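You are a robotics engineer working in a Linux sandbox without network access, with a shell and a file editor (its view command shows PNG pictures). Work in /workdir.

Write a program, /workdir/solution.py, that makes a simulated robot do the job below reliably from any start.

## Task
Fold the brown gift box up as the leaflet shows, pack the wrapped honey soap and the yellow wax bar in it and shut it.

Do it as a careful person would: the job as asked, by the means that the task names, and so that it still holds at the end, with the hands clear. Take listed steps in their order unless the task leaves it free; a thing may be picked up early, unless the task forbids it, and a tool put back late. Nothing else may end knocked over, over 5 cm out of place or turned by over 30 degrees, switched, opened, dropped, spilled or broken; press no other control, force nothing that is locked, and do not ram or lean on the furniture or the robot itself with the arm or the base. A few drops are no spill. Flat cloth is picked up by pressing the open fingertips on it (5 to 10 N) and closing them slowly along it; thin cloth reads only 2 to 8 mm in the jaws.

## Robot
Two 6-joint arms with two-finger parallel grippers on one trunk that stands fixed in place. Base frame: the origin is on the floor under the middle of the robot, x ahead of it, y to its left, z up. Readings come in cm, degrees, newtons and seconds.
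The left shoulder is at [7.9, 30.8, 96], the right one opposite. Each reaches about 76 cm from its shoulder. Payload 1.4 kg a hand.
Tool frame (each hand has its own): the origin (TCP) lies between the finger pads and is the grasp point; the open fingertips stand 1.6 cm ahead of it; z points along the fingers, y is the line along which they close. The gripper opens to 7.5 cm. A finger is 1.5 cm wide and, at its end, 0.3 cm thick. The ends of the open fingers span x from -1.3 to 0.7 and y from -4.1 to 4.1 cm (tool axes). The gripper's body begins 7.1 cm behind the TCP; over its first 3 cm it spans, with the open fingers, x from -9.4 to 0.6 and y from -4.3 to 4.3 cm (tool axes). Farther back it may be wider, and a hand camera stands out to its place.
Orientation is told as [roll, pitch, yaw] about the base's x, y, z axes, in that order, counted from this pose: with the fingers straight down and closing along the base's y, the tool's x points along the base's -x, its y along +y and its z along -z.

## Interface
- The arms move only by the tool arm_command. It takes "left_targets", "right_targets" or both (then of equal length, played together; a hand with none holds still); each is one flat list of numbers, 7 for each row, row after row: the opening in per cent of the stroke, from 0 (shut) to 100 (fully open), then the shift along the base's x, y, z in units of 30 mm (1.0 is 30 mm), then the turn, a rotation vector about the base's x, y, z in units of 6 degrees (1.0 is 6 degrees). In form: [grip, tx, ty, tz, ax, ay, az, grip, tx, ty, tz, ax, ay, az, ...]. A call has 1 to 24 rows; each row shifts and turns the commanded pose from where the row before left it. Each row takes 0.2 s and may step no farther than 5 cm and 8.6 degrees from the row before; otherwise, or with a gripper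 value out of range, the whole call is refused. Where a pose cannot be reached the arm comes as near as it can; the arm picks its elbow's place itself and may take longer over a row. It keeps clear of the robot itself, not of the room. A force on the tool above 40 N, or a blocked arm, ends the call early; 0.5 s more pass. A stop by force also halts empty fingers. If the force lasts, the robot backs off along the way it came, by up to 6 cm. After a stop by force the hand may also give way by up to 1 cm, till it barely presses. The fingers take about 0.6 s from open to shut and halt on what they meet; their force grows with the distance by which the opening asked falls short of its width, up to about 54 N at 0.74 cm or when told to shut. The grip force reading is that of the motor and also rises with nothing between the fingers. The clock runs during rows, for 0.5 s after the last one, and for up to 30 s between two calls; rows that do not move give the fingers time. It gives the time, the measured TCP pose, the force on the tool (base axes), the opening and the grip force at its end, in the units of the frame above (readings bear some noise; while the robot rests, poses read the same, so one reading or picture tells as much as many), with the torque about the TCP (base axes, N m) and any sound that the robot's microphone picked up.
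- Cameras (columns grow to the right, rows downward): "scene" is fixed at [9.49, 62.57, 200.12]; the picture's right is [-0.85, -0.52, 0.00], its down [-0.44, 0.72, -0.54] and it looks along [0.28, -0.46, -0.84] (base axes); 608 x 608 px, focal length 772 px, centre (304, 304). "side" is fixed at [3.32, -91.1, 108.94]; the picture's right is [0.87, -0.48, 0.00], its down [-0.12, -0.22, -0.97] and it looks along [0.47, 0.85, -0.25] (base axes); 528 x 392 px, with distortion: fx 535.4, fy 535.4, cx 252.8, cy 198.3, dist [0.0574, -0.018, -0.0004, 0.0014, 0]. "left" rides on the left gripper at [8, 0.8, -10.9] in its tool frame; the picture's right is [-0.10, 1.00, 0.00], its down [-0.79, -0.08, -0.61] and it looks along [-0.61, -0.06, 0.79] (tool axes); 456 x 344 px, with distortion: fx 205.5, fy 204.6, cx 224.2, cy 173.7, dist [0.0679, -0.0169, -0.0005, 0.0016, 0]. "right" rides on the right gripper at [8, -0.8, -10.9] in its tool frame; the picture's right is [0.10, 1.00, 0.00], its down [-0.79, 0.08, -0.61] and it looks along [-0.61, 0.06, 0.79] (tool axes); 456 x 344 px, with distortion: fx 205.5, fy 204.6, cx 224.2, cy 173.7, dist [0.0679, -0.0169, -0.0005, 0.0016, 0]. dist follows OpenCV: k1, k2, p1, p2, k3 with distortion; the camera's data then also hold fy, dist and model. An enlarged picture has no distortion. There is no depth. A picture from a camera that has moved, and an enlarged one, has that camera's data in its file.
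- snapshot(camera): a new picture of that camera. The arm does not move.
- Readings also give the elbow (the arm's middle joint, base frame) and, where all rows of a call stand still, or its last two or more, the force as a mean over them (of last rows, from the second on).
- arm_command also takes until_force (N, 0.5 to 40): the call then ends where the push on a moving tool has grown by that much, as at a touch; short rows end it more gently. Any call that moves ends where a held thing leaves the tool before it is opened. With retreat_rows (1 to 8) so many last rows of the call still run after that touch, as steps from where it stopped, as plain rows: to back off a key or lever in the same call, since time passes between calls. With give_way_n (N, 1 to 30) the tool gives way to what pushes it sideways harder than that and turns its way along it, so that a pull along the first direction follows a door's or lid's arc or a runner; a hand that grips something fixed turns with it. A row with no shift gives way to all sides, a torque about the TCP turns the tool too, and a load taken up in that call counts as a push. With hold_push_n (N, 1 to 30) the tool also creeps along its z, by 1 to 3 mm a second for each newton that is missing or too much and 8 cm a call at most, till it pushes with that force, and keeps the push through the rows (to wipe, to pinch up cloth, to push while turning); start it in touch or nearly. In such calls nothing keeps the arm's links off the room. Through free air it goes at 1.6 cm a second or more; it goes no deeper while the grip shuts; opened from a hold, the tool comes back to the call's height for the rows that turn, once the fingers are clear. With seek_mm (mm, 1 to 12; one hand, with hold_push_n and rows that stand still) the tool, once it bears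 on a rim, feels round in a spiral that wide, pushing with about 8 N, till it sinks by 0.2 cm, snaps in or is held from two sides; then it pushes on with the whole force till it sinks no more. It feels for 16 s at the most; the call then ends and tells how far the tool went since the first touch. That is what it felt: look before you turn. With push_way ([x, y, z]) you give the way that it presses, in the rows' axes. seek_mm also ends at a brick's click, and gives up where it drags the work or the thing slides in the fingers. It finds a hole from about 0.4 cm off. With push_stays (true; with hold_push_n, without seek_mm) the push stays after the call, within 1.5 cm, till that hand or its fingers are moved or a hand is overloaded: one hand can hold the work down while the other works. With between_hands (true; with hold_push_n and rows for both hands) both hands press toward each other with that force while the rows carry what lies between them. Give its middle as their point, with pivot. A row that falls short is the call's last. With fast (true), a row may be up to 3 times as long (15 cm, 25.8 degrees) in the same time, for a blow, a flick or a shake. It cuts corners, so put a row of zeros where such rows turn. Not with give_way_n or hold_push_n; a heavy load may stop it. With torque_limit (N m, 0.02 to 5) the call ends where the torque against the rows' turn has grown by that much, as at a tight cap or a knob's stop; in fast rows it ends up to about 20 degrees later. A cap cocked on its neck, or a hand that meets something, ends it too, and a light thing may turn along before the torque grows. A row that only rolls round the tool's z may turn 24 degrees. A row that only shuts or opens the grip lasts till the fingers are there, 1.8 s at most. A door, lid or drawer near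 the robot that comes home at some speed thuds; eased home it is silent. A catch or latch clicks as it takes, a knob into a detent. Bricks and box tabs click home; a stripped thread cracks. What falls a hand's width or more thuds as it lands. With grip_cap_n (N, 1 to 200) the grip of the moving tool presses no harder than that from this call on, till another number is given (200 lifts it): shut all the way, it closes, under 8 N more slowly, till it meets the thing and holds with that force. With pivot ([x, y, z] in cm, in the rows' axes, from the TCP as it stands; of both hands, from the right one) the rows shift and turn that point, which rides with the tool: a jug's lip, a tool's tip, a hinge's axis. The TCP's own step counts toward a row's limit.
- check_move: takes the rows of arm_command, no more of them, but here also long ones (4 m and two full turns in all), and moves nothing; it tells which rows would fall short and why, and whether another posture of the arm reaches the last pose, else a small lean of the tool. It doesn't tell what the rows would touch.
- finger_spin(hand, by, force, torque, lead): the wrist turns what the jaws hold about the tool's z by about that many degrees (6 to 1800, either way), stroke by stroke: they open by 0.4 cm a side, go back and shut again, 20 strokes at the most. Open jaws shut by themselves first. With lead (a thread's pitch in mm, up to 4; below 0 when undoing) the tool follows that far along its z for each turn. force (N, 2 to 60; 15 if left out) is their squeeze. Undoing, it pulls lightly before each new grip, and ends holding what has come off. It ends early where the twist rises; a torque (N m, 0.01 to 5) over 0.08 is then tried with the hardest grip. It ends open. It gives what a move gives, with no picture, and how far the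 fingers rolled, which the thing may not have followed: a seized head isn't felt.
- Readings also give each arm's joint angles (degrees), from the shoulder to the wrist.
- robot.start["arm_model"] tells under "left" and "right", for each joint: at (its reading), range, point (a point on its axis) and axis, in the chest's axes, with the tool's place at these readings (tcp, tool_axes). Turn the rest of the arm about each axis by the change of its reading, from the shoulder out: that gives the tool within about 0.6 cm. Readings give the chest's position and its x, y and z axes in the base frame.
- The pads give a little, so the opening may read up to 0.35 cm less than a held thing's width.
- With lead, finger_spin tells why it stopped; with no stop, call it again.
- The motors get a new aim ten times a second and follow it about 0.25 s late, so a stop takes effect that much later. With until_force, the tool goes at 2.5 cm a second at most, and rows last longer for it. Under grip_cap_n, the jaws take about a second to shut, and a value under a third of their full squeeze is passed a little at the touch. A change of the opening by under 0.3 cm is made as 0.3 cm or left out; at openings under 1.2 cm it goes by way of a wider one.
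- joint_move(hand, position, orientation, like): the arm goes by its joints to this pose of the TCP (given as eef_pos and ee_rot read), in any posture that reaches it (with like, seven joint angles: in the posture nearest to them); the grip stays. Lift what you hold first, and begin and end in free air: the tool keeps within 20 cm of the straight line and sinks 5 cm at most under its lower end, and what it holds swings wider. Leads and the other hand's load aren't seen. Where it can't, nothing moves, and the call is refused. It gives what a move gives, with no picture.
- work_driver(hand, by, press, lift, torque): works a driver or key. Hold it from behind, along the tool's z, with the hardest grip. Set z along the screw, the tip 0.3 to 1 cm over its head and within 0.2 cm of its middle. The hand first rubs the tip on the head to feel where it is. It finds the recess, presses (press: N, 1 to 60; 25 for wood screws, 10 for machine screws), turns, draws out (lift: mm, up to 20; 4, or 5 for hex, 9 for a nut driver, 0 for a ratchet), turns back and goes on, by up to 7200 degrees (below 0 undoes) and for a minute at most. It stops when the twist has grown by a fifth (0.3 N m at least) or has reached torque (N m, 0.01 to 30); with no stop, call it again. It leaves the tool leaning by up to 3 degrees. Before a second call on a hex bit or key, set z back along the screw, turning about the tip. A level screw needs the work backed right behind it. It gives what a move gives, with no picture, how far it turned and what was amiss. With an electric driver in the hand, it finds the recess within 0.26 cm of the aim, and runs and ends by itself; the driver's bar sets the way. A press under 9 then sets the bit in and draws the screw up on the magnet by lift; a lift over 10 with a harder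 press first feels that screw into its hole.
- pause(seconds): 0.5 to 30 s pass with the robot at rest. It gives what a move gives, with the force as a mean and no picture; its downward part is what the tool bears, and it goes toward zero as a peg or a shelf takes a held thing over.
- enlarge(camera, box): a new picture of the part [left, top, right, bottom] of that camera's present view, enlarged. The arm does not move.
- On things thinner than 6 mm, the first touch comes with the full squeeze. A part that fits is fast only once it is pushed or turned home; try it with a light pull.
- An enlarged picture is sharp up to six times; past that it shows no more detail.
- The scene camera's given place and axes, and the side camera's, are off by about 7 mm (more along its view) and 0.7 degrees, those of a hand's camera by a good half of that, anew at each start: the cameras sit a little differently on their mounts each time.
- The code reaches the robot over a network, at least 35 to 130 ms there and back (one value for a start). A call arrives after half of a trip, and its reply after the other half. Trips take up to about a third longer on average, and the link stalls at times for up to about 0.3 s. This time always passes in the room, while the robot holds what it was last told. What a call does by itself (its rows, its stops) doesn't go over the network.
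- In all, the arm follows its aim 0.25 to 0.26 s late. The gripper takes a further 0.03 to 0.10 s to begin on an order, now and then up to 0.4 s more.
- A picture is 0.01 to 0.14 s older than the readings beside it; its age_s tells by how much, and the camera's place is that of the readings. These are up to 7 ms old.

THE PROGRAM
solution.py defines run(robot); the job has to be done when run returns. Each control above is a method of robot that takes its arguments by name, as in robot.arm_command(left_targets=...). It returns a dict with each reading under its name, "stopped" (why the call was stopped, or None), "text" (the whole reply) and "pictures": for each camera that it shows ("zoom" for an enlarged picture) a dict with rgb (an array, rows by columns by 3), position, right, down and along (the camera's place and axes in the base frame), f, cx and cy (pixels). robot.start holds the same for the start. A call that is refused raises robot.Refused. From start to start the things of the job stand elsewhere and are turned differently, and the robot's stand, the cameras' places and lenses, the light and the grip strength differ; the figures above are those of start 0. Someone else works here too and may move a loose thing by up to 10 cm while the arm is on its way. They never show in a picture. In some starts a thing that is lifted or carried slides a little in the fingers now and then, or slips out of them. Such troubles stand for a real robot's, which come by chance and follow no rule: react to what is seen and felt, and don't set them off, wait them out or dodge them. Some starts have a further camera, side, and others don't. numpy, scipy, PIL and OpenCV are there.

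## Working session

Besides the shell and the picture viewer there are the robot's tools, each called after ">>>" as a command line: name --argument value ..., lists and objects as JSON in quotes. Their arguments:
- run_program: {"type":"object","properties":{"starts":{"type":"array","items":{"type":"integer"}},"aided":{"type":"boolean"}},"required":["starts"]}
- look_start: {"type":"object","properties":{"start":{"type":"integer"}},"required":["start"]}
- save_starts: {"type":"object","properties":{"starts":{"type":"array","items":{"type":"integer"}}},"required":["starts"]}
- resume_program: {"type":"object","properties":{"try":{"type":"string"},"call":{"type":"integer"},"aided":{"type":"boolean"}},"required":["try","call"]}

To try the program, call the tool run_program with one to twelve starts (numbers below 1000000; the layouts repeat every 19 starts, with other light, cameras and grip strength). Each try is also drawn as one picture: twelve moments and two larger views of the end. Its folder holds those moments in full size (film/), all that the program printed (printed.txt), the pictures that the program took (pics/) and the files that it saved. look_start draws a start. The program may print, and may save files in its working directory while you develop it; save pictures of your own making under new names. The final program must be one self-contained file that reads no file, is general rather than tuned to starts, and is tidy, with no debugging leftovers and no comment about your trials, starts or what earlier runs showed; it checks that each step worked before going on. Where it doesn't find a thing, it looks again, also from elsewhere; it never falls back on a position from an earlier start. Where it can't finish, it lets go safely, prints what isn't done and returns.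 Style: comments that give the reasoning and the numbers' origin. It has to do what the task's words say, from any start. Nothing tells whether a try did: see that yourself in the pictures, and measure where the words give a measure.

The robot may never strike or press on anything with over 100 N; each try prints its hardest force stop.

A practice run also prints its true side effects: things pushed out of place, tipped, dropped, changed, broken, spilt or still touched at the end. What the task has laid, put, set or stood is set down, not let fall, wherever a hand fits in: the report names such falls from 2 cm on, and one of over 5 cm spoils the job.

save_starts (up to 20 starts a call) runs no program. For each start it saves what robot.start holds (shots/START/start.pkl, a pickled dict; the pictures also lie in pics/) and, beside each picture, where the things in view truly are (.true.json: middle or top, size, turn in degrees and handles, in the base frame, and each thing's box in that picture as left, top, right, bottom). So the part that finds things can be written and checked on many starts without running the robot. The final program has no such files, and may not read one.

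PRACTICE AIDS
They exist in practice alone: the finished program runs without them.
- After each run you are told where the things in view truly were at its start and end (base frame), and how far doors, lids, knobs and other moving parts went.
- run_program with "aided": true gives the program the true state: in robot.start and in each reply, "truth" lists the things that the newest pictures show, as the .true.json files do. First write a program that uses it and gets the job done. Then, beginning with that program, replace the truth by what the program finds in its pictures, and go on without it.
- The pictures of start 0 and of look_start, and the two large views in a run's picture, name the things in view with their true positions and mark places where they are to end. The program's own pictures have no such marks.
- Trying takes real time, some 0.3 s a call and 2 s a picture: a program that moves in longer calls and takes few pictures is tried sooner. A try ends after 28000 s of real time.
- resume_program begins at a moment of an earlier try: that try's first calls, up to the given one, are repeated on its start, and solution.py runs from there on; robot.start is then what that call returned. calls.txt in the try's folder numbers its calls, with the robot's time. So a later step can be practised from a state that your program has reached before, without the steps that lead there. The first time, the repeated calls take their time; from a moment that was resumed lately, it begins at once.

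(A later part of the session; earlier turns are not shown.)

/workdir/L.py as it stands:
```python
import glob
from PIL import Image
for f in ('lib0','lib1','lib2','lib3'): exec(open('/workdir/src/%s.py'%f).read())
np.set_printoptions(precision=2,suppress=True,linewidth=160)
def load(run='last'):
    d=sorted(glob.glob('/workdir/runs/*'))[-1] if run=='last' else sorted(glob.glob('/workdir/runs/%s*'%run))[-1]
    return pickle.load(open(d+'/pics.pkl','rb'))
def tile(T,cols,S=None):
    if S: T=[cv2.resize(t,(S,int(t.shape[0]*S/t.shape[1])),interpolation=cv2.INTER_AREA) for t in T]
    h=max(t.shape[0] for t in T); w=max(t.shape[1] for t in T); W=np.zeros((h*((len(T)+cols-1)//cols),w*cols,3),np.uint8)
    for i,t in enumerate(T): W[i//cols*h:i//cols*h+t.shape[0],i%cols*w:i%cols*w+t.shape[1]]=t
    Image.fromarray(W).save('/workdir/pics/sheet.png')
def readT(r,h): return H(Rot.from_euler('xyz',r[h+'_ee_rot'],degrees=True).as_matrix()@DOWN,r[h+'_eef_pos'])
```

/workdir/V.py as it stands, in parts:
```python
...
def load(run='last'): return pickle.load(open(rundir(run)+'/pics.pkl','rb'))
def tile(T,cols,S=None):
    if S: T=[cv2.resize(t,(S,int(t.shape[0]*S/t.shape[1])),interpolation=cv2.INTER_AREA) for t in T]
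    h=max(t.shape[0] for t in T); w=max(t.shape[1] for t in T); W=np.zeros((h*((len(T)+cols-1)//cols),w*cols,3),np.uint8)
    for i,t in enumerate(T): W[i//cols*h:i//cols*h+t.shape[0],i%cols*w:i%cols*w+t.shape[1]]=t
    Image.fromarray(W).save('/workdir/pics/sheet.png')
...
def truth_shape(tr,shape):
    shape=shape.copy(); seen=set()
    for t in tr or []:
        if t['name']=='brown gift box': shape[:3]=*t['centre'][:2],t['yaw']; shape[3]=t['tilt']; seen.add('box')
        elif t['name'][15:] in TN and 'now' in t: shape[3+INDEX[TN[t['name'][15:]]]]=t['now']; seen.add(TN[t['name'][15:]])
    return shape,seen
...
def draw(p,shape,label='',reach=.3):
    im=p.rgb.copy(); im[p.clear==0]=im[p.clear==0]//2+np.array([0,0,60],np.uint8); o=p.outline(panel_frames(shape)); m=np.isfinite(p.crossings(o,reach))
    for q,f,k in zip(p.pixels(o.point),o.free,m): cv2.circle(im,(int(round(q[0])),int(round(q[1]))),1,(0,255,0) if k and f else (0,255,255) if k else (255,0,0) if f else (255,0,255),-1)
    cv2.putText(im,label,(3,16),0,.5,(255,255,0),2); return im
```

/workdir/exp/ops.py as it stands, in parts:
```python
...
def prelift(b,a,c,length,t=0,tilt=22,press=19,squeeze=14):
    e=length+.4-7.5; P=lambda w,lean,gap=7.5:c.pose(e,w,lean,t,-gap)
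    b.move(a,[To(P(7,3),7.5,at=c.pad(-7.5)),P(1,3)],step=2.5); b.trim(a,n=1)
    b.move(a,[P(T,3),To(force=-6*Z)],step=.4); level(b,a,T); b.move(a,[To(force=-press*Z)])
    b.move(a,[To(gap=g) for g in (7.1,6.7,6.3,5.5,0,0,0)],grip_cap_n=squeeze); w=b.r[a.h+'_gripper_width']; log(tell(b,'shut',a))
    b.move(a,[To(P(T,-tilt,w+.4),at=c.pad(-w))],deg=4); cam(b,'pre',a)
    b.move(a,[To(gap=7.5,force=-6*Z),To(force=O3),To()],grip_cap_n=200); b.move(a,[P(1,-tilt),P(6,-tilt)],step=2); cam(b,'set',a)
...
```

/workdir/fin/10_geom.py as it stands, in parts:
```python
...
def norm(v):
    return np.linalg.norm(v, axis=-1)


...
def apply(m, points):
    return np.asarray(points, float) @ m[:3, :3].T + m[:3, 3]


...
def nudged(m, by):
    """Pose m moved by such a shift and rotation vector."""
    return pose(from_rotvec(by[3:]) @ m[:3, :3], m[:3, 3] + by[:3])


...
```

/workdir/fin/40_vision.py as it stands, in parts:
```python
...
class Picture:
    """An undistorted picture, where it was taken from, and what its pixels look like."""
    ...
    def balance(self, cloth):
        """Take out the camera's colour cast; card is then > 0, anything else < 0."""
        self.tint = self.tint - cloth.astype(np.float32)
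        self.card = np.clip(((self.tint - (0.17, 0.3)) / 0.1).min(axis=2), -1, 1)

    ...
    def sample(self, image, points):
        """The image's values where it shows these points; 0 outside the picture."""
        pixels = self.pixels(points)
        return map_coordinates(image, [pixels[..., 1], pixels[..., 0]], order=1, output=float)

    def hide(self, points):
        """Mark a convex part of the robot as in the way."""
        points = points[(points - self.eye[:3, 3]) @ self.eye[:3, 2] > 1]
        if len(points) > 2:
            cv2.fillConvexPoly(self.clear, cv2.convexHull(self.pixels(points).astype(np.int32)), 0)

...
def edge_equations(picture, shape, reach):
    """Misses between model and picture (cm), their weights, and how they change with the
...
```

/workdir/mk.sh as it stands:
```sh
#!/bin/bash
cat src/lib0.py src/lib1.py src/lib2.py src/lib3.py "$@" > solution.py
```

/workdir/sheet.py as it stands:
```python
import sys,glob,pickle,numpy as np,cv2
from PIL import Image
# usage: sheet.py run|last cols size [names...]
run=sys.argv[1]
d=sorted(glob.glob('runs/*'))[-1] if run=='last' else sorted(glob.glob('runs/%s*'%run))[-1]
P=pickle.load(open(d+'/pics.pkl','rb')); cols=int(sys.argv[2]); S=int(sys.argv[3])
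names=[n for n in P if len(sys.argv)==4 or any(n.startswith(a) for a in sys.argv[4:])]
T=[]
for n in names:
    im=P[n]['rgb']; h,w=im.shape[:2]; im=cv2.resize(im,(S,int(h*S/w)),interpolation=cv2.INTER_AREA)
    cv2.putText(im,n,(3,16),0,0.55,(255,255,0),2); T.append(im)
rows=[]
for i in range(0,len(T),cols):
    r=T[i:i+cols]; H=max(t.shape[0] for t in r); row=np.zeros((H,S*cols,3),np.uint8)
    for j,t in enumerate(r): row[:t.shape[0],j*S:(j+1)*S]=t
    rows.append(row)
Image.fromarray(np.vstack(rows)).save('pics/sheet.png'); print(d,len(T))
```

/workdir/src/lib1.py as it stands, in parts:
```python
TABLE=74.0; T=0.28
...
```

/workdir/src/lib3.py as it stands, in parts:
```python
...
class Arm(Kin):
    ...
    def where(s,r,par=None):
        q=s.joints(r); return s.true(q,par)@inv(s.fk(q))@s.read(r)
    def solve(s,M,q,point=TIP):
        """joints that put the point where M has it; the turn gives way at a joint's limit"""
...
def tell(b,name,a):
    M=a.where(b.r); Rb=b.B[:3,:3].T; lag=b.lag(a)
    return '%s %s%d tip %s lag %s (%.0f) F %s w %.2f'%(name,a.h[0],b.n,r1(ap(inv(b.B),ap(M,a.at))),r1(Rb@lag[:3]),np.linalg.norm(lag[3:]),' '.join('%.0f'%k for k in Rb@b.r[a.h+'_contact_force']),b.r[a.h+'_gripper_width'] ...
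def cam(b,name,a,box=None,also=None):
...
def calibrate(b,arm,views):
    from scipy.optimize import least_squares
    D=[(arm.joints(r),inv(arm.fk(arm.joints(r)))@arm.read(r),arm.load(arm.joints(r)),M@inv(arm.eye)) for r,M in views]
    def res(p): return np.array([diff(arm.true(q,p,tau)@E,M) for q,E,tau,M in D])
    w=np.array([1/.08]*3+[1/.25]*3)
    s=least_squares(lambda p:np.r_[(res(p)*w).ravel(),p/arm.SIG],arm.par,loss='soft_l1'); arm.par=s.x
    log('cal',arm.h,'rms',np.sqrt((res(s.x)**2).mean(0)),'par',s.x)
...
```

>>> run_program --starts '[15,1,9]' --aided true

```text
start 15: the program crashed; ended at 4 s after 3 calls; force stops 0; side effects: none; picture: runs/063_start15/film.png
truly, at the start (base frame, cm): brown gift box middle [33.4, -0.6, 74.1], turned -14.0 degrees; wrapped honey soap middle [45.7, 46.3, 75.0], turned 114.0 degrees; brown gift box inside top [33.5, -0.2, 74.3], turned -14.0 degrees; yellow wax bar middle [31.9, -22.1, 74.8], turned -24.0 degrees; brown gift box front wall middle [31.4, -8.9, 74.1], turned to 0.0 degrees (shut 90.0, open 0.0); brown gift box right front ear middle [42.5, -11.4, 74.1], turned to -0.0 degrees (shut 90.0, open 0.0); brown gift box left front ear middle [20.3, -6.1, 74.1], turned to -0.0 degrees (shut 90.0, open 0.0); brown gift box tuck flap middle [39.2, 23.7, 74.1], turned to -0.0 degrees (shut 90.0, open 0.0); brown gift box left lid wing middle [27.1, 18.3, 74.1], turned to 0.0 degrees (shut 90.0, open 0.0); brown gift box lid middle [37.3, 15.9, 74.1], turned to -0.0 degrees (shut 90.0, open 0.0); brown gift box right outer wall middle [45.5, -3.5, 74.1], turned to -0.0 degrees (shut 90.0, open 0.0); brown gift box left outer wall middle [21.2, 2.3, 74.1], turned to -0.0 degrees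 (shut 90.0, open 0.0); brown gift box back wall middle [35.4, 7.7, 74.1], turned to -0.0 degrees (shut 90.0, open 0.0); brown gift box left back ear middle [24.3, 10.2, 74.1], turned to 0.0 degrees (shut 90.0, open 0.0); brown gift box right wall top middle [48.9, -4.3, 74.1], turned to 0.0 degrees (shut 90.0, open 0.0); brown gift box right lid wing middle [47.6, 13.4, 74.1], turned to 0.0 degrees (shut 90.0, open 0.0)
truly, at the end (base frame, cm): brown gift box middle [33.4, -0.6, 74.1], turned -14.0 degrees; wrapped honey soap middle [45.7, 46.3, 75.0], turned 114.0 degrees; brown gift box inside top [33.5, -0.2, 74.3], turned -14.0 degrees; yellow wax bar middle [31.9, -22.1, 74.8], turned -24.0 degrees; brown gift box tuck flap middle [39.2, 23.7, 74.1], turned to -0.0 degrees (shut 90.0, open 0.0); brown gift box left lid wing middle [27.1, 18.3, 74.1], turned to 0.0 degrees (shut 90.0, open 0.0); brown gift box lid middle [37.3, 15.9, 74.1], turned to -0.0 degrees (shut 90.0, open 0.0); brown gift box right front ear middle [42.5, -11.4, 74.1], turned to -0.0 degrees (shut 90.0, open 0.0); brown gift box front wall middle [31.4, -8.9, 74.1], turned to 0.0 degrees (shut 90.0, open 0.0); brown gift box left back ear middle [24.3, 10.2, 74.1], turned to 0.0 degrees (shut 90.0, open 0.0); brown gift box right lid wing middle [47.6, 13.4, 74.1], turned to 0.0 degrees (shut 90.0, open 0.0); brown gift box back wall middle [35.4, 7.7, 74.1], turned to -0.0 degrees (shut 90.0, open 0.0); brown gift box left front ear middle [20.3, -6.1, 74.1], turned to -0.0 degrees (shut 90.0, open 0.0); brown gift box right back ear middle [46.4, 4.9, 74.1], turned to 0.0 degrees (shut 90.0, open 0.0); brown gift box right outer wall middle [45.5, -3.5, 74.1], turned to -0.0 degrees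 (shut 90.0, open 0.0); brown gift box left outer wall middle [21.2, 2.3, 74.1], turned to -0.0 degrees (shut 90.0, open 0.0)
truly, parts that move: brown gift box front wall turns from 90 (shut) to 0 (open) degrees: 0 at the start, 0 to 0 on the way, 0 at the end; brown gift box right front ear turns from 90 (shut) to 0 (open) degrees: -0 at the start, -0 to -0 on the way, -0 at the end; brown gift box left front ear turns from 90 (shut) to 0 (open) degrees: -0 at the start, -0 to -0 on the way, -0 at the end; brown gift box tuck flap turns from 90 (shut) to 0 (open) degrees: -0 at the start, -0 to -0 on the way, -0 at the end; brown gift box left lid wing turns from 90 (shut) to 0 (open) degrees: 0 at the start, 0 to 0 on the way, 0 at the end; brown gift box lid turns from 90 (shut) to 0 (open) degrees: -0 at the start, -0 to -0 on the way, -0 at the end; brown gift box right outer wall turns from 90 (shut) to 0 (open) degrees: -0 at the start, -0 to -0 on the way, -0 at the end; brown gift box left outer wall turns from 90 (shut) to 0 (open) degrees: -0 at the start, -0 to -0 on the way, -0 at the end
Traceback (most recent call last):
  File "solution.py", line 583, in run
    park(b,b.L); park(b,b.R); sense(b); B=b.B; S=np.concatenate([s[0] for s in SAMPLES.values()])
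                              ~~~~~^^^
  File "solution.py", line 345, in sense
    c=b.snap(None,camera); note(b,c); log('sense',state(b)); b.B=box_frame(*b.tb['centre'][:2],b.tb['yaw'])
                                                  ~~~~~^^^
  File "solution.py", line 318, in state
    if 'box' in b.fresh: s+=' | box '+r1([*ap(inv(b.B),b.tb['centre'])[:2],(b.tb['yaw']-np.degrees(np.arctan2(b.B[1,0],b.B[0,0]))+180)%360-180])+(' tilt %s'%b.tb['tilt'] if b.tb['tilt'] else '')
                                              ~~~^^^^^
  File "solution.py", line 165, in inv
    def inv(M): return H(M[:3,:3].T,-M[:3,:3].T@M[:3,3])
                         ~^^^^^^^
TypeError: 'NoneType' object is not subscriptable

start 1: the program crashed; ended at 4 s after 3 calls; force stops 0; side effects: none; picture: runs/063_start1/film.png
truly, at the start (base frame, cm): brown gift box middle [35.6, -8.9, 74.1], turned -98.0 degrees; wrapped honey soap middle [48.4, 18.2, 75.0], turned 131.0 degrees; brown gift box inside top [36.0, -9.0, 74.3], turned -98.0 degrees; yellow wax bar middle [48.1, -35.0, 74.8], turned -161.0 degrees; brown gift box right inner wall middle [33.0, -28.2, 74.1], turned to 0.0 degrees (shut 90.0, open 0.0); brown gift box left inner wall middle [38.2, 10.3, 74.1], turned to 0.0 degrees (shut 90.0, open 0.0); brown gift box right wall top middle [33.4, -24.8, 74.1], turned to 0.0 degrees (shut 90.0, open 0.0); brown gift box left wall top middle [37.7, 6.9, 74.1], turned to 0.0 degrees (shut 90.0, open 0.0); brown gift box right outer wall middle [33.9, -21.3, 74.1], turned to -0.0 degrees (shut 90.0, open 0.0); brown gift box left front ear middle [28.8, 3.5, 74.1], turned to -0.0 degrees (shut 90.0, open 0.0); brown gift box right front ear middle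 [25.7, -19.1, 74.1], turned to -0.0 degrees (shut 90.0, open 0.0); brown gift box right back ear middle [42.4, -21.3, 74.1], turned to 0.0 degrees (shut 90.0, open 0.0); brown gift box left outer wall middle [37.3, 3.5, 74.1], turned to -0.0 degrees (shut 90.0, open 0.0)
truly, at the end (base frame, cm): brown gift box middle [35.6, -8.9, 74.1], turned -98.0 degrees; wrapped honey soap middle [48.4, 18.2, 75.0], turned 131.0 degrees; brown gift box inside top [36.0, -9.0, 74.3], turned -98.0 degrees; yellow wax bar middle [48.1, -35.0, 74.8], turned -161.0 degrees; brown gift box right inner wall middle [33.0, -28.2, 74.1], turned to 0.0 degrees (shut 90.0, open 0.0); brown gift box right wall top middle [33.4, -24.8, 74.1], turned to 0.0 degrees (shut 90.0, open 0.0); brown gift box right outer wall middle [33.9, -21.3, 74.1], turned to -0.0 degrees (shut 90.0, open 0.0); brown gift box right front ear middle [25.7, -19.1, 74.1], turned to -0.0 degrees (shut 90.0, open 0.0); brown gift box right back ear middle [42.4, -21.3, 74.1], turned to 0.0 degrees (shut 90.0, open 0.0); brown gift box right lid wing middle [51.0, -21.6, 74.1], turned to 0.0 degrees (shut 90.0, open 0.0); brown gift box left inner wall middle [38.2, 10.3, 74.1], turned to 0.0 degrees (shut 90.0, open 0.0); brown gift box front wall middle [27.1, -7.8, 74.1], turned to 0.0 degrees (shut 90.0, open 0.0); brown gift box back wall middle [44.1, -10.1, 74.1], turned to -0.0 degrees (shut 90.0, open 0.0); brown gift box left wall top middle [37.7, 6.9, 74.1], turned to 0.0 degrees (shut 90.0, open 0.0); brown gift box left front ear middle [28.8, 3.5, 74.1], turned to -0.0 degrees (shut 90.0, open 0.0); brown gift box lid middle [52.4, -11.2, 74.1], turned to -0.0 degrees (shut 90.0, open 0.0)
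truly, parts that move: brown gift box right inner wall turns from 90 (shut) to 0 (open) degrees: 0 at the start, 0 to 0 on the way, 0 at the end; brown gift box left inner wall turns from 90 (shut) to 0 (open) degrees: 0 at the start, 0 to 0 on the way, 0 at the end; brown gift box right wall top turns from 90 (shut) to 0 (open) degrees: 0 at the start, 0 to 0 on the way, 0 at the end; brown gift box left wall top turns from 90 (shut) to 0 (open) degrees: 0 at the start, 0 to 0 on the way, 0 at the end; brown gift box right outer wall turns from 90 (shut) to 0 (open) degrees: -0 at the start, -0 to -0 on the way, -0 at the end; brown gift box left front ear turns from 90 (shut) to 0 (open) degrees: -0 at the start, -0 to -0 on the way, -0 at the end; brown gift box right front ear turns from 90 (shut) to 0 (open) degrees: -0 at the start, -0 to -0 on the way, -0 at the end; brown gift box right back ear turns from 90 (shut) to 0 (open) degrees: 0 at the start, 0 to 0 on the way, 0 at the end
Traceback (most recent call last):
  File "solution.py", line 583, in run
    park(b,b.L); park(b,b.R); sense(b); B=b.B; S=np.concatenate([s[0] for s in SAMPLES.values()])
                              ~~~~~^^^
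  File "solution.py", line 345, in sense
    c=b.snap(None,camera); note(b,c); log('sense',state(b)); b.B=box_frame(*b.tb['centre'][:2],b.tb['yaw'])
                                                  ~~~~~^^^
  File "solution.py", line 318, in state
    if 'box' in b.fresh: s+=' | box '+r1([*ap(inv(b.B),b.tb['centre'])[:2],(b.tb['yaw']-np.degrees(np.arctan2(b.B[1,0],b.B[0,0]))+180)%360-180])+(' tilt %s'%b.tb['tilt'] if b.tb['tilt'] else '')
                                              ~~~^^^^^
  File "solution.py", line 165, in inv
    def inv(M): return H(M[:3,:3].T,-M[:3,:3].T@M[:3,3])
                         ~^^^^^^^
TypeError: 'NoneType' object is not subscriptable

start 9: the program crashed; ended at 4 s after 3 calls; force stops 0; side effects: none; picture: runs/063_start9/film.png
truly, at the start (base frame, cm): brown gift box middle [36.1, 0.3, 74.1], turned -53.0 degrees; wrapped honey soap middle [36.4, 22.3, 75.0], turned 19.0 degrees; brown gift box inside top [36.4, 0.6, 74.3], turned -53.0 degrees; yellow wax bar middle [28.7, -21.8, 74.8], turned -19.0 degrees; brown gift box left outer wall middle [28.6, 10.3, 74.1], turned to -0.0 degrees (shut 90.0, open 0.0); brown gift box left back ear middle [36.0, 14.5, 74.1], turned to 0.0 degrees (shut 90.0, open 0.0); brown gift box left wall top middle [26.5, 13.1, 74.1], turned to 0.0 degrees (shut 90.0, open 0.0); brown gift box left inner wall middle [24.4, 15.8, 74.1], turned to 0.0 degrees (shut 90.0, open 0.0); brown gift box left front ear middle [22.5, 4.4, 74.1], turned to -0.0 degrees (shut 90.0, open 0.0); brown gift box back wall middle [42.9, 5.5, 74.1], turned to -0.0 degrees (shut 90.0, open 0.0); brown gift box left lid wing middle [43.3, 18.9, 74.1], turned to 0.0 degrees (shut 90.0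, open 0.0); brown gift box front wall middle [29.3, -4.8, 74.1], turned to 0.0 degrees (shut 90.0, open 0.0); brown gift box right front ear middle [36.2, -13.8, 74.1], turned to -0.0 degrees (shut 90.0, open 0.0); brown gift box lid middle [49.6, 10.5, 74.1], turned to -0.0 degrees (shut 90.0, open 0.0); brown gift box right outer wall middle [43.6, -9.7, 74.1], turned to -0.0 degrees (shut 90.0, open 0.0); brown gift box right wall top middle [45.7, -12.4, 74.1], turned to 0.0 degrees (shut 90.0, open 0.0)
truly, at the end (base frame, cm): brown gift box middle [36.1, 0.3, 74.1], turned -53.0 degrees; wrapped honey soap middle [36.4, 22.3, 75.0], turned 19.0 degrees; brown gift box inside top [36.4, 0.6, 74.3], turned -53.0 degrees; yellow wax bar middle [28.7, -21.8, 74.8], turned -19.0 degrees; brown gift box left lid wing middle [43.3, 18.9, 74.1], turned to 0.0 degrees (shut 90.0, open 0.0); brown gift box left back ear middle [36.0, 14.5, 74.1], turned to 0.0 degrees (shut 90.0, open 0.0); brown gift box left inner wall middle [24.4, 15.8, 74.1], turned to 0.0 degrees (shut 90.0, open 0.0); brown gift box right front ear middle [36.2, -13.8, 74.1], turned to -0.0 degrees (shut 90.0, open 0.0); brown gift box left wall top middle [26.5, 13.1, 74.1], turned to 0.0 degrees (shut 90.0, open 0.0); brown gift box left outer wall middle [28.6, 10.3, 74.1], turned to -0.0 degrees (shut 90.0, open 0.0); brown gift box right inner wall middle [47.8, -15.2, 74.1], turned to 0.0 degrees (shut 90.0, open 0.0); brown gift box right wall top middle [45.7, -12.4, 74.1], turned to 0.0 degrees (shut 90.0, open 0.0); brown gift box right outer wall middle [43.6, -9.7, 74.1], turned to -0.0 degrees (shut 90.0, open 0.0); brown gift box lid middle [49.6, 10.5, 74.1], turned to -0.0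 degrees (shut 90.0, open 0.0); brown gift box front wall middle [29.3, -4.8, 74.1], turned to 0.0 degrees (shut 90.0, open 0.0); brown gift box back wall middle [42.9, 5.5, 74.1], turned to -0.0 degrees (shut 90.0, open 0.0)
truly, parts that move: brown gift box left outer wall turns from 90 (shut) to 0 (open) degrees: -0 at the start, -0 to -0 on the way, -0 at the end; brown gift box left back ear turns from 90 (shut) to 0 (open) degrees: 0 at the start, 0 to 0 on the way, 0 at the end; brown gift box left wall top turns from 90 (shut) to 0 (open) degrees: 0 at the start, 0 to 0 on the way, 0 at the end; brown gift box left inner wall turns from 90 (shut) to 0 (open) degrees: 0 at the start, 0 to 0 on the way, 0 at the end; brown gift box left front ear turns from 90 (shut) to 0 (open) degrees: -0 at the start, -0 to -0 on the way, -0 at the end; brown gift box back wall turns from 90 (shut) to 0 (open) degrees: -0 at the start, -0 to -0 on the way, -0 at the end; brown gift box left lid wing turns from 90 (shut) to 0 (open) degrees: 0 at the start, 0 to 0 on the way, 0 at the end; brown gift box front wall turns from 90 (shut) to 0 (open) degrees: 0 at the start, 0 to 0 on the way, 0 at the end
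Traceback (most recent call last):
  File "solution.py", line 583, in run
    park(b,b.L); park(b,b.R); sense(b); B=b.B; S=np.concatenate([s[0] for s in SAMPLES.values()])
                              ~~~~~^^^
  File "solution.py", line 345, in sense
    c=b.snap(None,camera); note(b,c); log('sense',state(b)); b.B=box_frame(*b.tb['centre'][:2],b.tb['yaw'])
                                                  ~~~~~^^^
  File "solution.py", line 318, in state
    if 'box' in b.fresh: s+=' | box '+r1([*ap(inv(b.B),b.tb['centre'])[:2],(b.tb['yaw']-np.degrees(np.arctan2(b.B[1,0],b.B[0,0]))+180)%360-180])+(' tilt %s'%b.tb['tilt'] if b.tb['tilt'] else '')
                                              ~~~^^^^^
  File "solution.py", line 165, in inv
    def inv(M): return H(M[:3,:3].T,-M[:3,:3].T@M[:3,3])
                         ~^^^^^^^
TypeError: 'NoneType' object is not subscriptable
```

```bash
cd /workdir; ls runs | tail -3; ls -la --time-style=full-iso runs/06[345]*/{solution.py,log.txt,pics.pkl}; wc -l runs/06[345]*/calls.txt
```

```text
063_start1
063_start15
063_start9
-rw-r--r-- 1 agent agent     5 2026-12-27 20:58:37.822547663 +0000 runs/063_start1/pics.pkl
-rw-r--r-- 1 agent agent 40598 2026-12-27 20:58:34.561766167 +0000 runs/063_start1/solution.py
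-rw-r--r-- 1 agent agent     5 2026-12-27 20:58:38.816113263 +0000 runs/063_start15/pics.pkl
-rw-r--r-- 1 agent agent 40598 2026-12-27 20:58:35.939480748 +0000 runs/063_start15/solution.py
-rw-r--r-- 1 agent agent     5 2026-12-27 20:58:39.528368817 +0000 runs/063_start9/pics.pkl
-rw-r--r-- 1 agent agent 40598 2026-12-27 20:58:36.562377089 +0000 runs/063_start9/solution.py
  3 runs/063_start1/calls.txt
  3 runs/063_start15/calls.txt
  3 runs/063_start9/calls.txt
  9 totalls: cannot access 'runs/06[345]*/log.txt': No such file or directory
```

```bash
cd /workdir && sed -i 's/park(b,b.L); park(b,b.R); sense(b);/b.B=np.eye(4); park(b,b.L); park(b,b.R); sense(b);/' exp/e37.py && ./mk.sh exp/ops.py exp/e37.py
```

```text
(no output)
```

>>> run_program --starts '[15,9]' --aided true

```text
start 15: the program ran to its end; ended at 260 s after 280 calls; force stops 0; side effects: none; picture: runs/064_start15/film.png
truly, at the start (base frame, cm): brown gift box middle [33.4, -0.6, 74.1], turned -14.0 degrees; wrapped honey soap middle [45.7, 46.3, 75.0], turned 114.0 degrees; brown gift box inside top [33.5, -0.2, 74.3], turned -14.0 degrees; yellow wax bar middle [31.9, -22.1, 74.8], turned -24.0 degrees; brown gift box front wall middle [31.4, -8.9, 74.1], turned to 0.0 degrees (shut 90.0, open 0.0); brown gift box right front ear middle [42.5, -11.4, 74.1], turned to -0.0 degrees (shut 90.0, open 0.0); brown gift box left front ear middle [20.3, -6.1, 74.1], turned to -0.0 degrees (shut 90.0, open 0.0); brown gift box tuck flap middle [39.2, 23.7, 74.1], turned to -0.0 degrees (shut 90.0, open 0.0); brown gift box left lid wing middle [27.1, 18.3, 74.1], turned to 0.0 degrees (shut 90.0, open 0.0); brown gift box lid middle [37.3, 15.9, 74.1], turned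 to -0.0 degrees (shut 90.0, open 0.0); brown gift box right outer wall middle [45.5, -3.5, 74.1], turned to -0.0 degrees (shut 90.0, open 0.0); brown gift box left outer wall middle [21.2, 2.3, 74.1], turned to -0.0 degrees (shut 90.0, open 0.0); brown gift box back wall middle [35.4, 7.7, 74.1], turned to -0.0 degrees (shut 90.0, open 0.0); brown gift box left back ear middle [24.3, 10.2, 74.1], turned to 0.0 degrees (shut 90.0, open 0.0); brown gift box right wall top middle [48.9, -4.3, 74.1], turned to 0.0 degrees (shut 90.0, open 0.0); brown gift box right lid wing middle [47.6, 13.4, 74.1], turned to 0.0 degrees (shut 90.0, open 0.0)
truly, at the end (base frame, cm): brown gift box middle [33.6, -20.8, 75.8], turned -52.0 degrees; wrapped honey soap middle [45.7, 46.3, 75.0], turned 114.0 degrees; brown gift box inside top [33.9, -20.6, 75.9], turned -52.0 degrees; brown gift box right front ear middle [34.0, -34.9, 76.8], turned to 0.1 degrees (shut 90.0, open 0.0); brown gift box front wall middle [26.9, -26.1, 76.4], turned to -0.6 degrees (shut 90.0, open 0.0); brown gift box right outer wall middle [41.3, -30.6, 76.3], turned to 0.1 degrees (shut 90.0, open 0.0); brown gift box right wall top middle [43.5, -33.4, 76.5], turned to 1.1 degrees (shut 90.0, open 0.0); brown gift box right inner wall middle [45.6, -36.0, 76.7], turned to 1.1 degrees (shut 90.0, open 0.0); brown gift box right back ear middle [47.2, -24.6, 75.7], turned to 0.4 degrees (shut 90.0, open 0.0); brown gift box back wall middle [40.3, -15.5, 75.2], turned to 0.3 degrees (shut 90.0, open 0.0); brown gift box left front ear middle [20.0, -17.1, 76.0], turned to -0.1 degrees (shut 90.0, open 0.0); brown gift box left outer wall middle [25.9, -11.0, 75.3], turned to -0.6 degrees (shut 90.0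, open 0.0); brown gift box left wall top middle [23.7, -8.3, 75.1], turned to -0.3 degrees (shut 90.0, open 0.0); brown gift box left back ear middle [33.2, -6.7, 74.8], turned to 0.3 degrees (shut 90.0, open 0.0); brown gift box right lid wing middle [53.4, -18.6, 75.2], turned to 0.8 degrees (shut 90.0, open 0.0); brown gift box lid middle [46.9, -10.4, 74.8], turned to 1.4 degrees (shut 90.0, open 0.0)
truly, parts that move: brown gift box front wall turns from 90 (shut) to 0 (open) degrees: 0 at the start, -0.6 to 0 on the way, -0.6 at the end; brown gift box right front ear turns from 90 (shut) to 0 (open) degrees: -0 at the start, -0 to 0.3 on the way, 0.1 at the end; brown gift box left front ear turns from 90 (shut) to 0 (open) degrees: -0 at the start, -0.1 to 0.1 on the way, -0.1 at the end; brown gift box tuck flap turns from 90 (shut) to 0 (open) degrees: -0 at the start, -0 to -0 on the way, 0 at the end; brown gift box left lid wing turns from 90 (shut) to 0 (open) degrees: 0 at the start, 0 to 0.1 on the way, 0.1 at the end; brown gift box lid turns from 90 (shut) to 0 (open) degrees: -0 at the start, -0 to 1.4 on the way, 1.4 at the end; brown gift box right outer wall turns from 90 (shut) to 0 (open) degrees: -0 at the start, -0 to 0.6 on the way, 0.1 at the end; brown gift box left outer wall turns from 90 (shut) to 0 (open) degrees: -0 at the start, -4.6 to 0.5 on the way, -0.6 at the end

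start 9: the program ran to its end; ended at 245 s after 280 calls; force stops 0; side effects: none; picture: runs/064_start9/film.png
truly, at the start (base frame, cm): brown gift box middle [36.1, 0.3, 74.1], turned -53.0 degrees; wrapped honey soap middle [36.4, 22.3, 75.0], turned 19.0 degrees; brown gift box inside top [36.4, 0.6, 74.3], turned -53.0 degrees; yellow wax bar middle [28.7, -21.8, 74.8], turned -19.0 degrees; brown gift box left outer wall middle [28.6, 10.3, 74.1], turned to -0.0 degrees (shut 90.0, open 0.0); brown gift box left back ear middle [36.0, 14.5, 74.1], turned to 0.0 degrees (shut 90.0, open 0.0); brown gift box left wall top middle [26.5, 13.1, 74.1], turned to 0.0 degrees (shut 90.0, open 0.0); brown gift box left inner wall middle [24.4, 15.8, 74.1], turned to 0.0 degrees (shut 90.0, open 0.0); brown gift box left front ear middle [22.5, 4.4, 74.1], turned to -0.0 degrees (shut 90.0, open 0.0); brown gift box back wall middle [42.9, 5.5, 74.1], turned to -0.0 degrees (shut 90.0, open 0.0); brown gift box left lid wing middle [43.3, 18.9, 74.1], turned to 0.0 degrees (shut 90.0, open 0.0); brown gift box front wall middle [29.3, -4.8, 74.1], turned to 0.0 degrees (shut 90.0, open 0.0); brown gift box right front ear middle [36.2, -13.8, 74.1], turned to -0.0 degrees (shut 90.0, open 0.0); brown gift box lid middle [49.6, 10.5, 74.1], turned to -0.0 degrees (shut 90.0, open 0.0); brown gift box right outer wall middle [43.6, -9.7, 74.1], turned to -0.0 degrees (shut 90.0, open 0.0); brown gift box right wall top middle [45.7, -12.4, 74.1], turned to 0.0 degrees (shut 90.0, open 0.0)
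truly, at the end (base frame, cm): brown gift box middle [35.5, -6.5, 74.8], turned -58.0 degrees; wrapped honey soap middle [36.3, 22.6, 75.0], turned 22.0 degrees; brown gift box inside top [35.8, -6.3, 75.0], turned -58.0 degrees; yellow wax bar middle [28.7, -21.8, 74.8], turned -19.0 degrees; brown gift box right front ear middle [34.3, -20.6, 75.7], turned to 2.3 degrees (shut 90.0, open 0.0); brown gift box right inner wall middle [45.6, -23.0, 75.0], turned to 0.3 degrees (shut 90.0, open 0.0); brown gift box right wall top middle [43.8, -20.1, 75.0], turned to 0.2 degrees (shut 90.0, open 0.0); brown gift box right outer wall middle [42.0, -17.1, 75.0], turned to -1.6 degrees (shut 90.0, open 0.0); brown gift box front wall middle [28.2, -11.0, 75.4], turned to 1.7 degrees (shut 90.0, open 0.0); brown gift box left inner wall middle [25.3, 10.0, 74.5], turned to 0.2 degrees (shut 90.0, open 0.0); brown gift box left lid wing middle [44.4, 11.3, 74.2], turned to 1.1 degrees (shut 90.0, open 0.0); brown gift box left back ear middle [36.7, 7.6, 74.2], turned to 0.9 degrees (shut 90.0, open 0.0); brown gift box left wall top middle [27.1, 7.1, 74.5], turned to 0.2 degrees (shut 90.0, open 0.0); brown gift box right back ear middle [48.6, -11.8, 74.7], turned to 1.0 degrees (shut 90.0, open 0.0); brown gift box left outer wall middle [28.9, 4.1, 74.6], turned to 0.3 degrees (shut 90.0, open 0.0); brown gift box back wall middle [42.7, -2.0, 74.4], turned to 1.5 degrees (shut 90.0, open 0.0)
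truly, parts that move: brown gift box left outer wall turns from 90 (shut) to 0 (open) degrees: -0 at the start, -0.5 to 0.3 on the way, 0.3 at the end; brown gift box left back ear turns from 90 (shut) to 0 (open) degrees: 0 at the start, 0 to 0.9 on the way, 0.9 at the end; brown gift box left wall top turns from 90 (shut) to 0 (open) degrees: 0 at the start, 0 to 0.2 on the way, 0.2 at the end; brown gift box left inner wall turns from 90 (shut) to 0 (open) degrees: 0 at the start, 0 to 0.2 on the way, 0.2 at the end; brown gift box left front ear turns from 90 (shut) to 0 (open) degrees: -0 at the start, -0 to 0.4 on the way, 0.4 at the end; brown gift box back wall turns from 90 (shut) to 0 (open) degrees: -0 at the start, -0 to 5.3 on the way, 1.5 at the end; brown gift box left lid wing turns from 90 (shut) to 0 (open) degrees: 0 at the start, 0 to 1.9 on the way, 1.1 at the end; brown gift box front wall turns from 90 (shut) to 0 (open) degrees: 0 at the start, 0 to 1.7 on the way, 1.7 at the end
```

```bash
cd /workdir; wc -l runs/064*/calls.txt; cut -c1-200 runs/064*/log.txt | head -20
```

```text
  280 runs/064_start15/calls.txt
  280 runs/064_start9/calls.txt
  560 total
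sense  | box 33.4 -0.6 -14.0
sense  | box 36.1 0.3 -53.0
```

```bash
cd /workdir && cat > a8.py <<'E'
from V import *
for run in ('064_start15','064_start9'):
    P=load(run); last=None
    for n,c in P.items():
        s,seen=truth_shape(c['truth'],np.zeros(20))
        if 'box' in seen and (last is None or norm(s[:4]-last)>.15): print(run,n,s[:4], c['read'][n[:4].replace('righ','right').replace('scen','left')+'_contact_force']); last=s[:4]
    print(c['rgb'].shape,c['f'],c['cx'],c['cy'])
E
python3 a8.py
```

```text
064_start15 scene [ 33.4  -0.6 -14.    0. ] [1.3, 0.8, 1.4]
064_start15 leftp16 [ 33.2  -0.6 -14.    0. ] [5.8, -2.5, 18.6]
(347, 456, 3) 214.0 225.4 174.8
064_start9 scene [ 36.1   0.3 -53.    0. ] [1.0, 0.3, 1.3]
064_start9 right0 [ 35.5   0.3 -53.    3. ] [-2.7, -2.5, 1.5]
064_start9 rightp00 [ 35.5   0.3 -53.    0. ] [1.7, -0.7, 9.8]
064_start9 rightp03 [ 35.5   0.6 -53.    0. ] [0.5, -6.3, 17.7]
064_start9 rightp15 [ 35.7   0.7 -53.    0. ] [-9.5, -2.2, 18.7]
(347, 456, 3) 214.0 225.4 174.8
```

View /workdir/runs/064_start15/film.png

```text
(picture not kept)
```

```bash
cd /workdir && python3 sheet.py 064_start15 4 456 rightp00 rightp02 rightp06 rightp10 rightp12 rightp14 rightp15 rightp16; tail -5 runs/064_start15/calls.txt | cut -c1-200
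```

```text
runs/064_start15 8
276 252.1 s enlarge
277 253.9 s arm_command
278 254.0 s enlarge
279 256.9 s arm_command
280 259.5 s arm_command
```

View /workdir/pics/sheet.png

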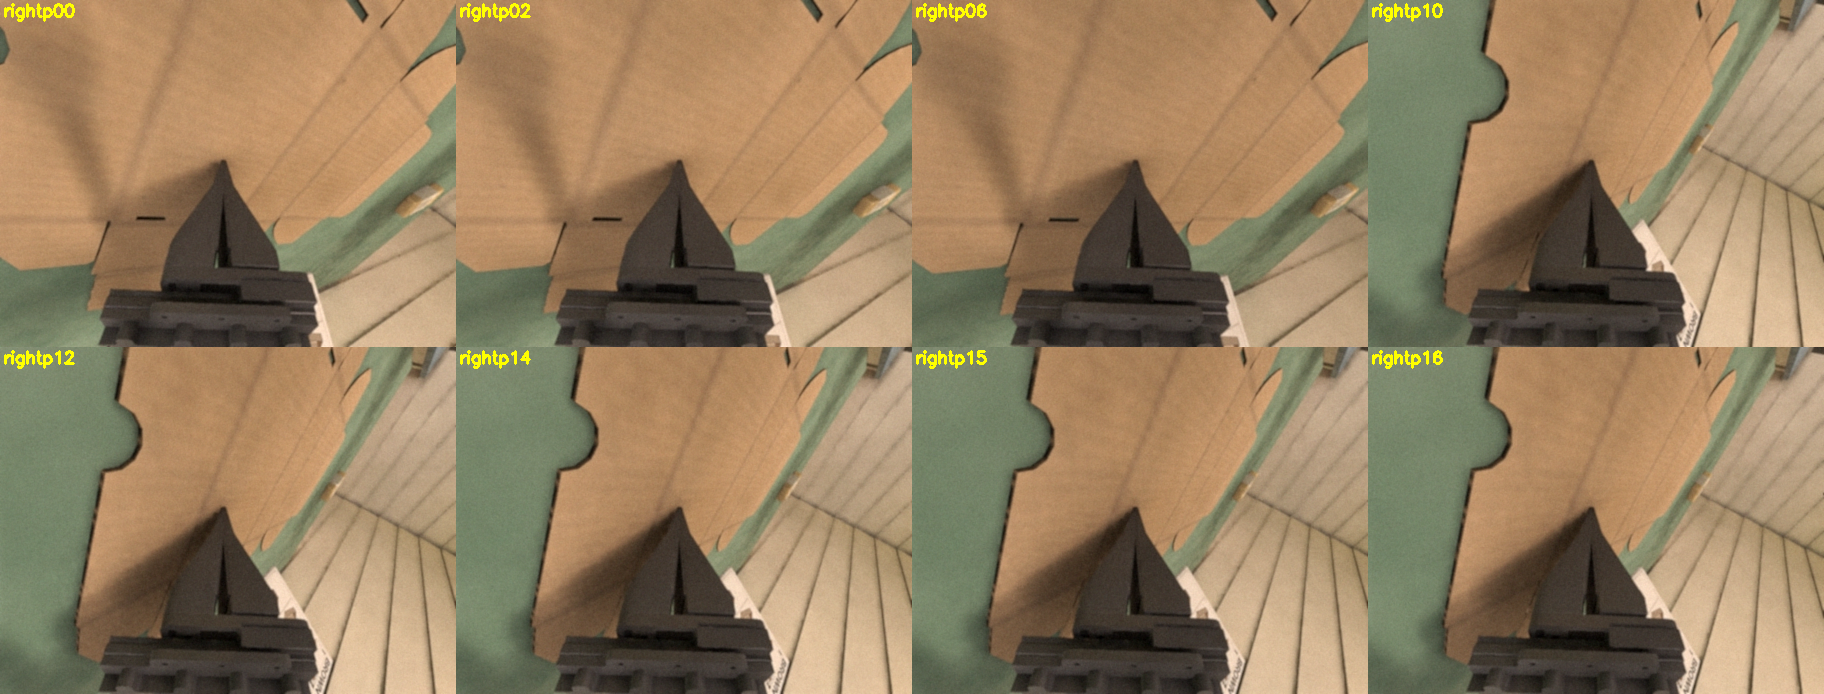

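```bash
cd /workdir && cat > a9.py <<'E'
from V import *
import L,sys
def cloth_tint(p,shape):
    g=np.mgrid[20:62:1.,-40:40:1.].reshape(2,-1).T; P=np.c_[g,np.full(len(g),TABLE)]
    ok=(p.sample(p.clear,P)>.99)&(p.sample(p.light,P)>4); t=np.stack([p.sample(p.tint[...,i],P[ok]) for i in (0,1)],1)
    c=np.arange(-.7,.3,.02); sc=[np.sqrt((np.abs(t[:,0]-h)<.05).sum())+np.sqrt((np.abs(t[:,0]-h-.34)<.05).sum()) for h in c]; h=c[np.argmax(sc)]
    t=np.r_[t[np.abs(t[:,0]-h)<.08],t[np.abs(t[:,0]-h-.34)<.08]-CARD_TINT]; return np.median(t,0)
def hand_parts(gap):
    parts=[[(x,y,z) for x in (-9.9,1.3) for y in (-5.3,5.3) for z in (-5.2,-11)]]
    for s in (-1,1): parts.append([(x,s*y,1.6-h) for h,w,t in ((-.3,1.5,.5),(7,8,2.4)) for x in (1,.7-w) for y in (gap/2-.25,gap/2+t)])
    return [np.array(p,float) for p in parts]
def fit6(p,shape,reaches):
    E0=p.eye.copy(); x=np.zeros(6); sig=np.array([2,2,2,5,5,5.])
    for reach in reaches:
        m,w0,_,J=edge_equations(p,shape,reach); d=np.zeros(6)
        for _ in range(5):
            e=J@d-m; w=w0/(1+(e/(.3*reach))**2)**2/(.1+.3*reach)**2
            A=J.T@(J*w[:,None])+np.diag(1/sig**2); d=np.linalg.solve(A,J.T@(w*m)-x/sig**2)
        x+=d; p.eye=nudged(E0,x)
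    return A,len(m),np.median(np.abs(e))
if __name__=='__main__':
  out={}; T=[]
  for run,st in (('064_start15',15),('064_start9',9)):
    P=load(run); S=pickle.load(open('shots/%d/start.pkl'%st,'rb')); shape=np.zeros(20)
    for h in ('left','right'):
        a=L.Arm(S,h); b=None; views=[]; cloth=None
        for n,c in P.items():
            if not n.startswith(h): continue
            shape,_=truth_shape(c['truth'],shape); shape[3:]=0; r=c['read']; M=a.where(r); p=Picture(c,M@a.eye)
            for part in hand_parts(r[h+'_gripper_width']): p.hide(apply(M,part))
            if cloth is None: cloth=cloth_tint(p,shape); print(cloth)
            p.balance(cloth); t=time.time(); A,k,med=fit6(p,shape,(3,3,2,2,1.5,1,.6,.4,.3,.2,.2) if len(views)<4 else (1.5,1,.6,.4,.3,.2,.2))
            out[run,n]=(r,p.eye,A,k,med,shape[:3].copy()); 
            if k>50 and med<.05 and 'p' not in n: views.append((r,p.eye))
            else: print(run,n,k,round(med,3),end='; ')
            if len(views) in (1,2,4,8,16) : L.log=lambda *a:0; L.calibrate(None,a,views)
            if n[-1]=='1' and len(T)<16: T.append(draw(p,shape,n))
        print(time.time()-t)
  tile(T,4); pickle.dump(out,open('study.pkl','wb'))
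E
python3 a9.py
```

```text
[-0.17  0.02]
064_start15 leftp00 46 0.007; 064_start15 leftp01 46 0.007; 064_start15 leftp02 47 0.006; 064_start15 leftp03 47 0.008; 064_start15 leftp04 47 0.008; 064_start15 leftp05 46 0.008; 064_start15 leftp06 47 0.01; 064_start15 leftp10 53 0.017; 064_start15 leftp11 53 0.017; 064_start15 leftp12 56 0.015; 064_start15 leftp13 54 0.012; 064_start15 leftp14 53 0.012; 064_start15 leftp15 53 0.02; 064_start15 leftp16 55 0.012; 0.017218589782714844
[-0.08  0.16]
064_start15 rightp00 70 0.014; 064_start15 rightp01 71 0.016; 064_start15 rightp02 70 0.018; 064_start15 rightp03 71 0.015; 064_start15 rightp04 71 0.014; 064_start15 rightp05 71 0.016; 064_start15 rightp06 70 0.017; 064_start15 rightp10 85 0.019; 064_start15 rightp11 84 0.018; 064_start15 rightp12 86 0.017; 064_start15 rightp13 86 0.021; 064_start15 rightp14 84 0.016; 064_start15 rightp15 87 0.019; 064_start15 rightp16 81 0.016; 0.02602362632751465
[-0.13  0.08]
064_start9 leftp00 57 0.011; 064_start9 leftp01 56 0.009; 064_start9 leftp02 56 0.01; 064_start9 leftp03 56 0.011; 064_start9 leftp04 57 0.01; 064_start9 leftp05 57 0.01; 064_start9 leftp06 57 0.011; 064_start9 leftp10 71 0.02; 064_start9 leftp11 72 0.019; 064_start9 leftp12 73 0.021; 064_start9 leftp13 72 0.017; 064_start9 leftp14 73 0.02; 064_start9 leftp15 72 0.018; 064_start9 leftp16 70 0.02; 0.01856708526611328
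[-0.19 -0.04]
064_start9 right23 178 0.088; 064_start9 rightp00 34 0.018; 064_start9 rightp01 34 0.016; 064_start9 rightp02 17 0.077; 064_start9 rightp03 34 0.014; 064_start9 rightp04 7 0.011; 064_start9 rightp05 5 0.087; 064_start9 rightp06 12 0.048; 064_start9 rightp10 38 0.04; 064_start9 rightp11 32 0.037; 064_start9 rightp12 29 0.059; 064_start9 rightp13 31 0.085; 064_start9 rightp14 30 0.038; 064_start9 rightp15 34 0.042; 064_start9 rightp16 31 0.103; 0.028360366821289062
```

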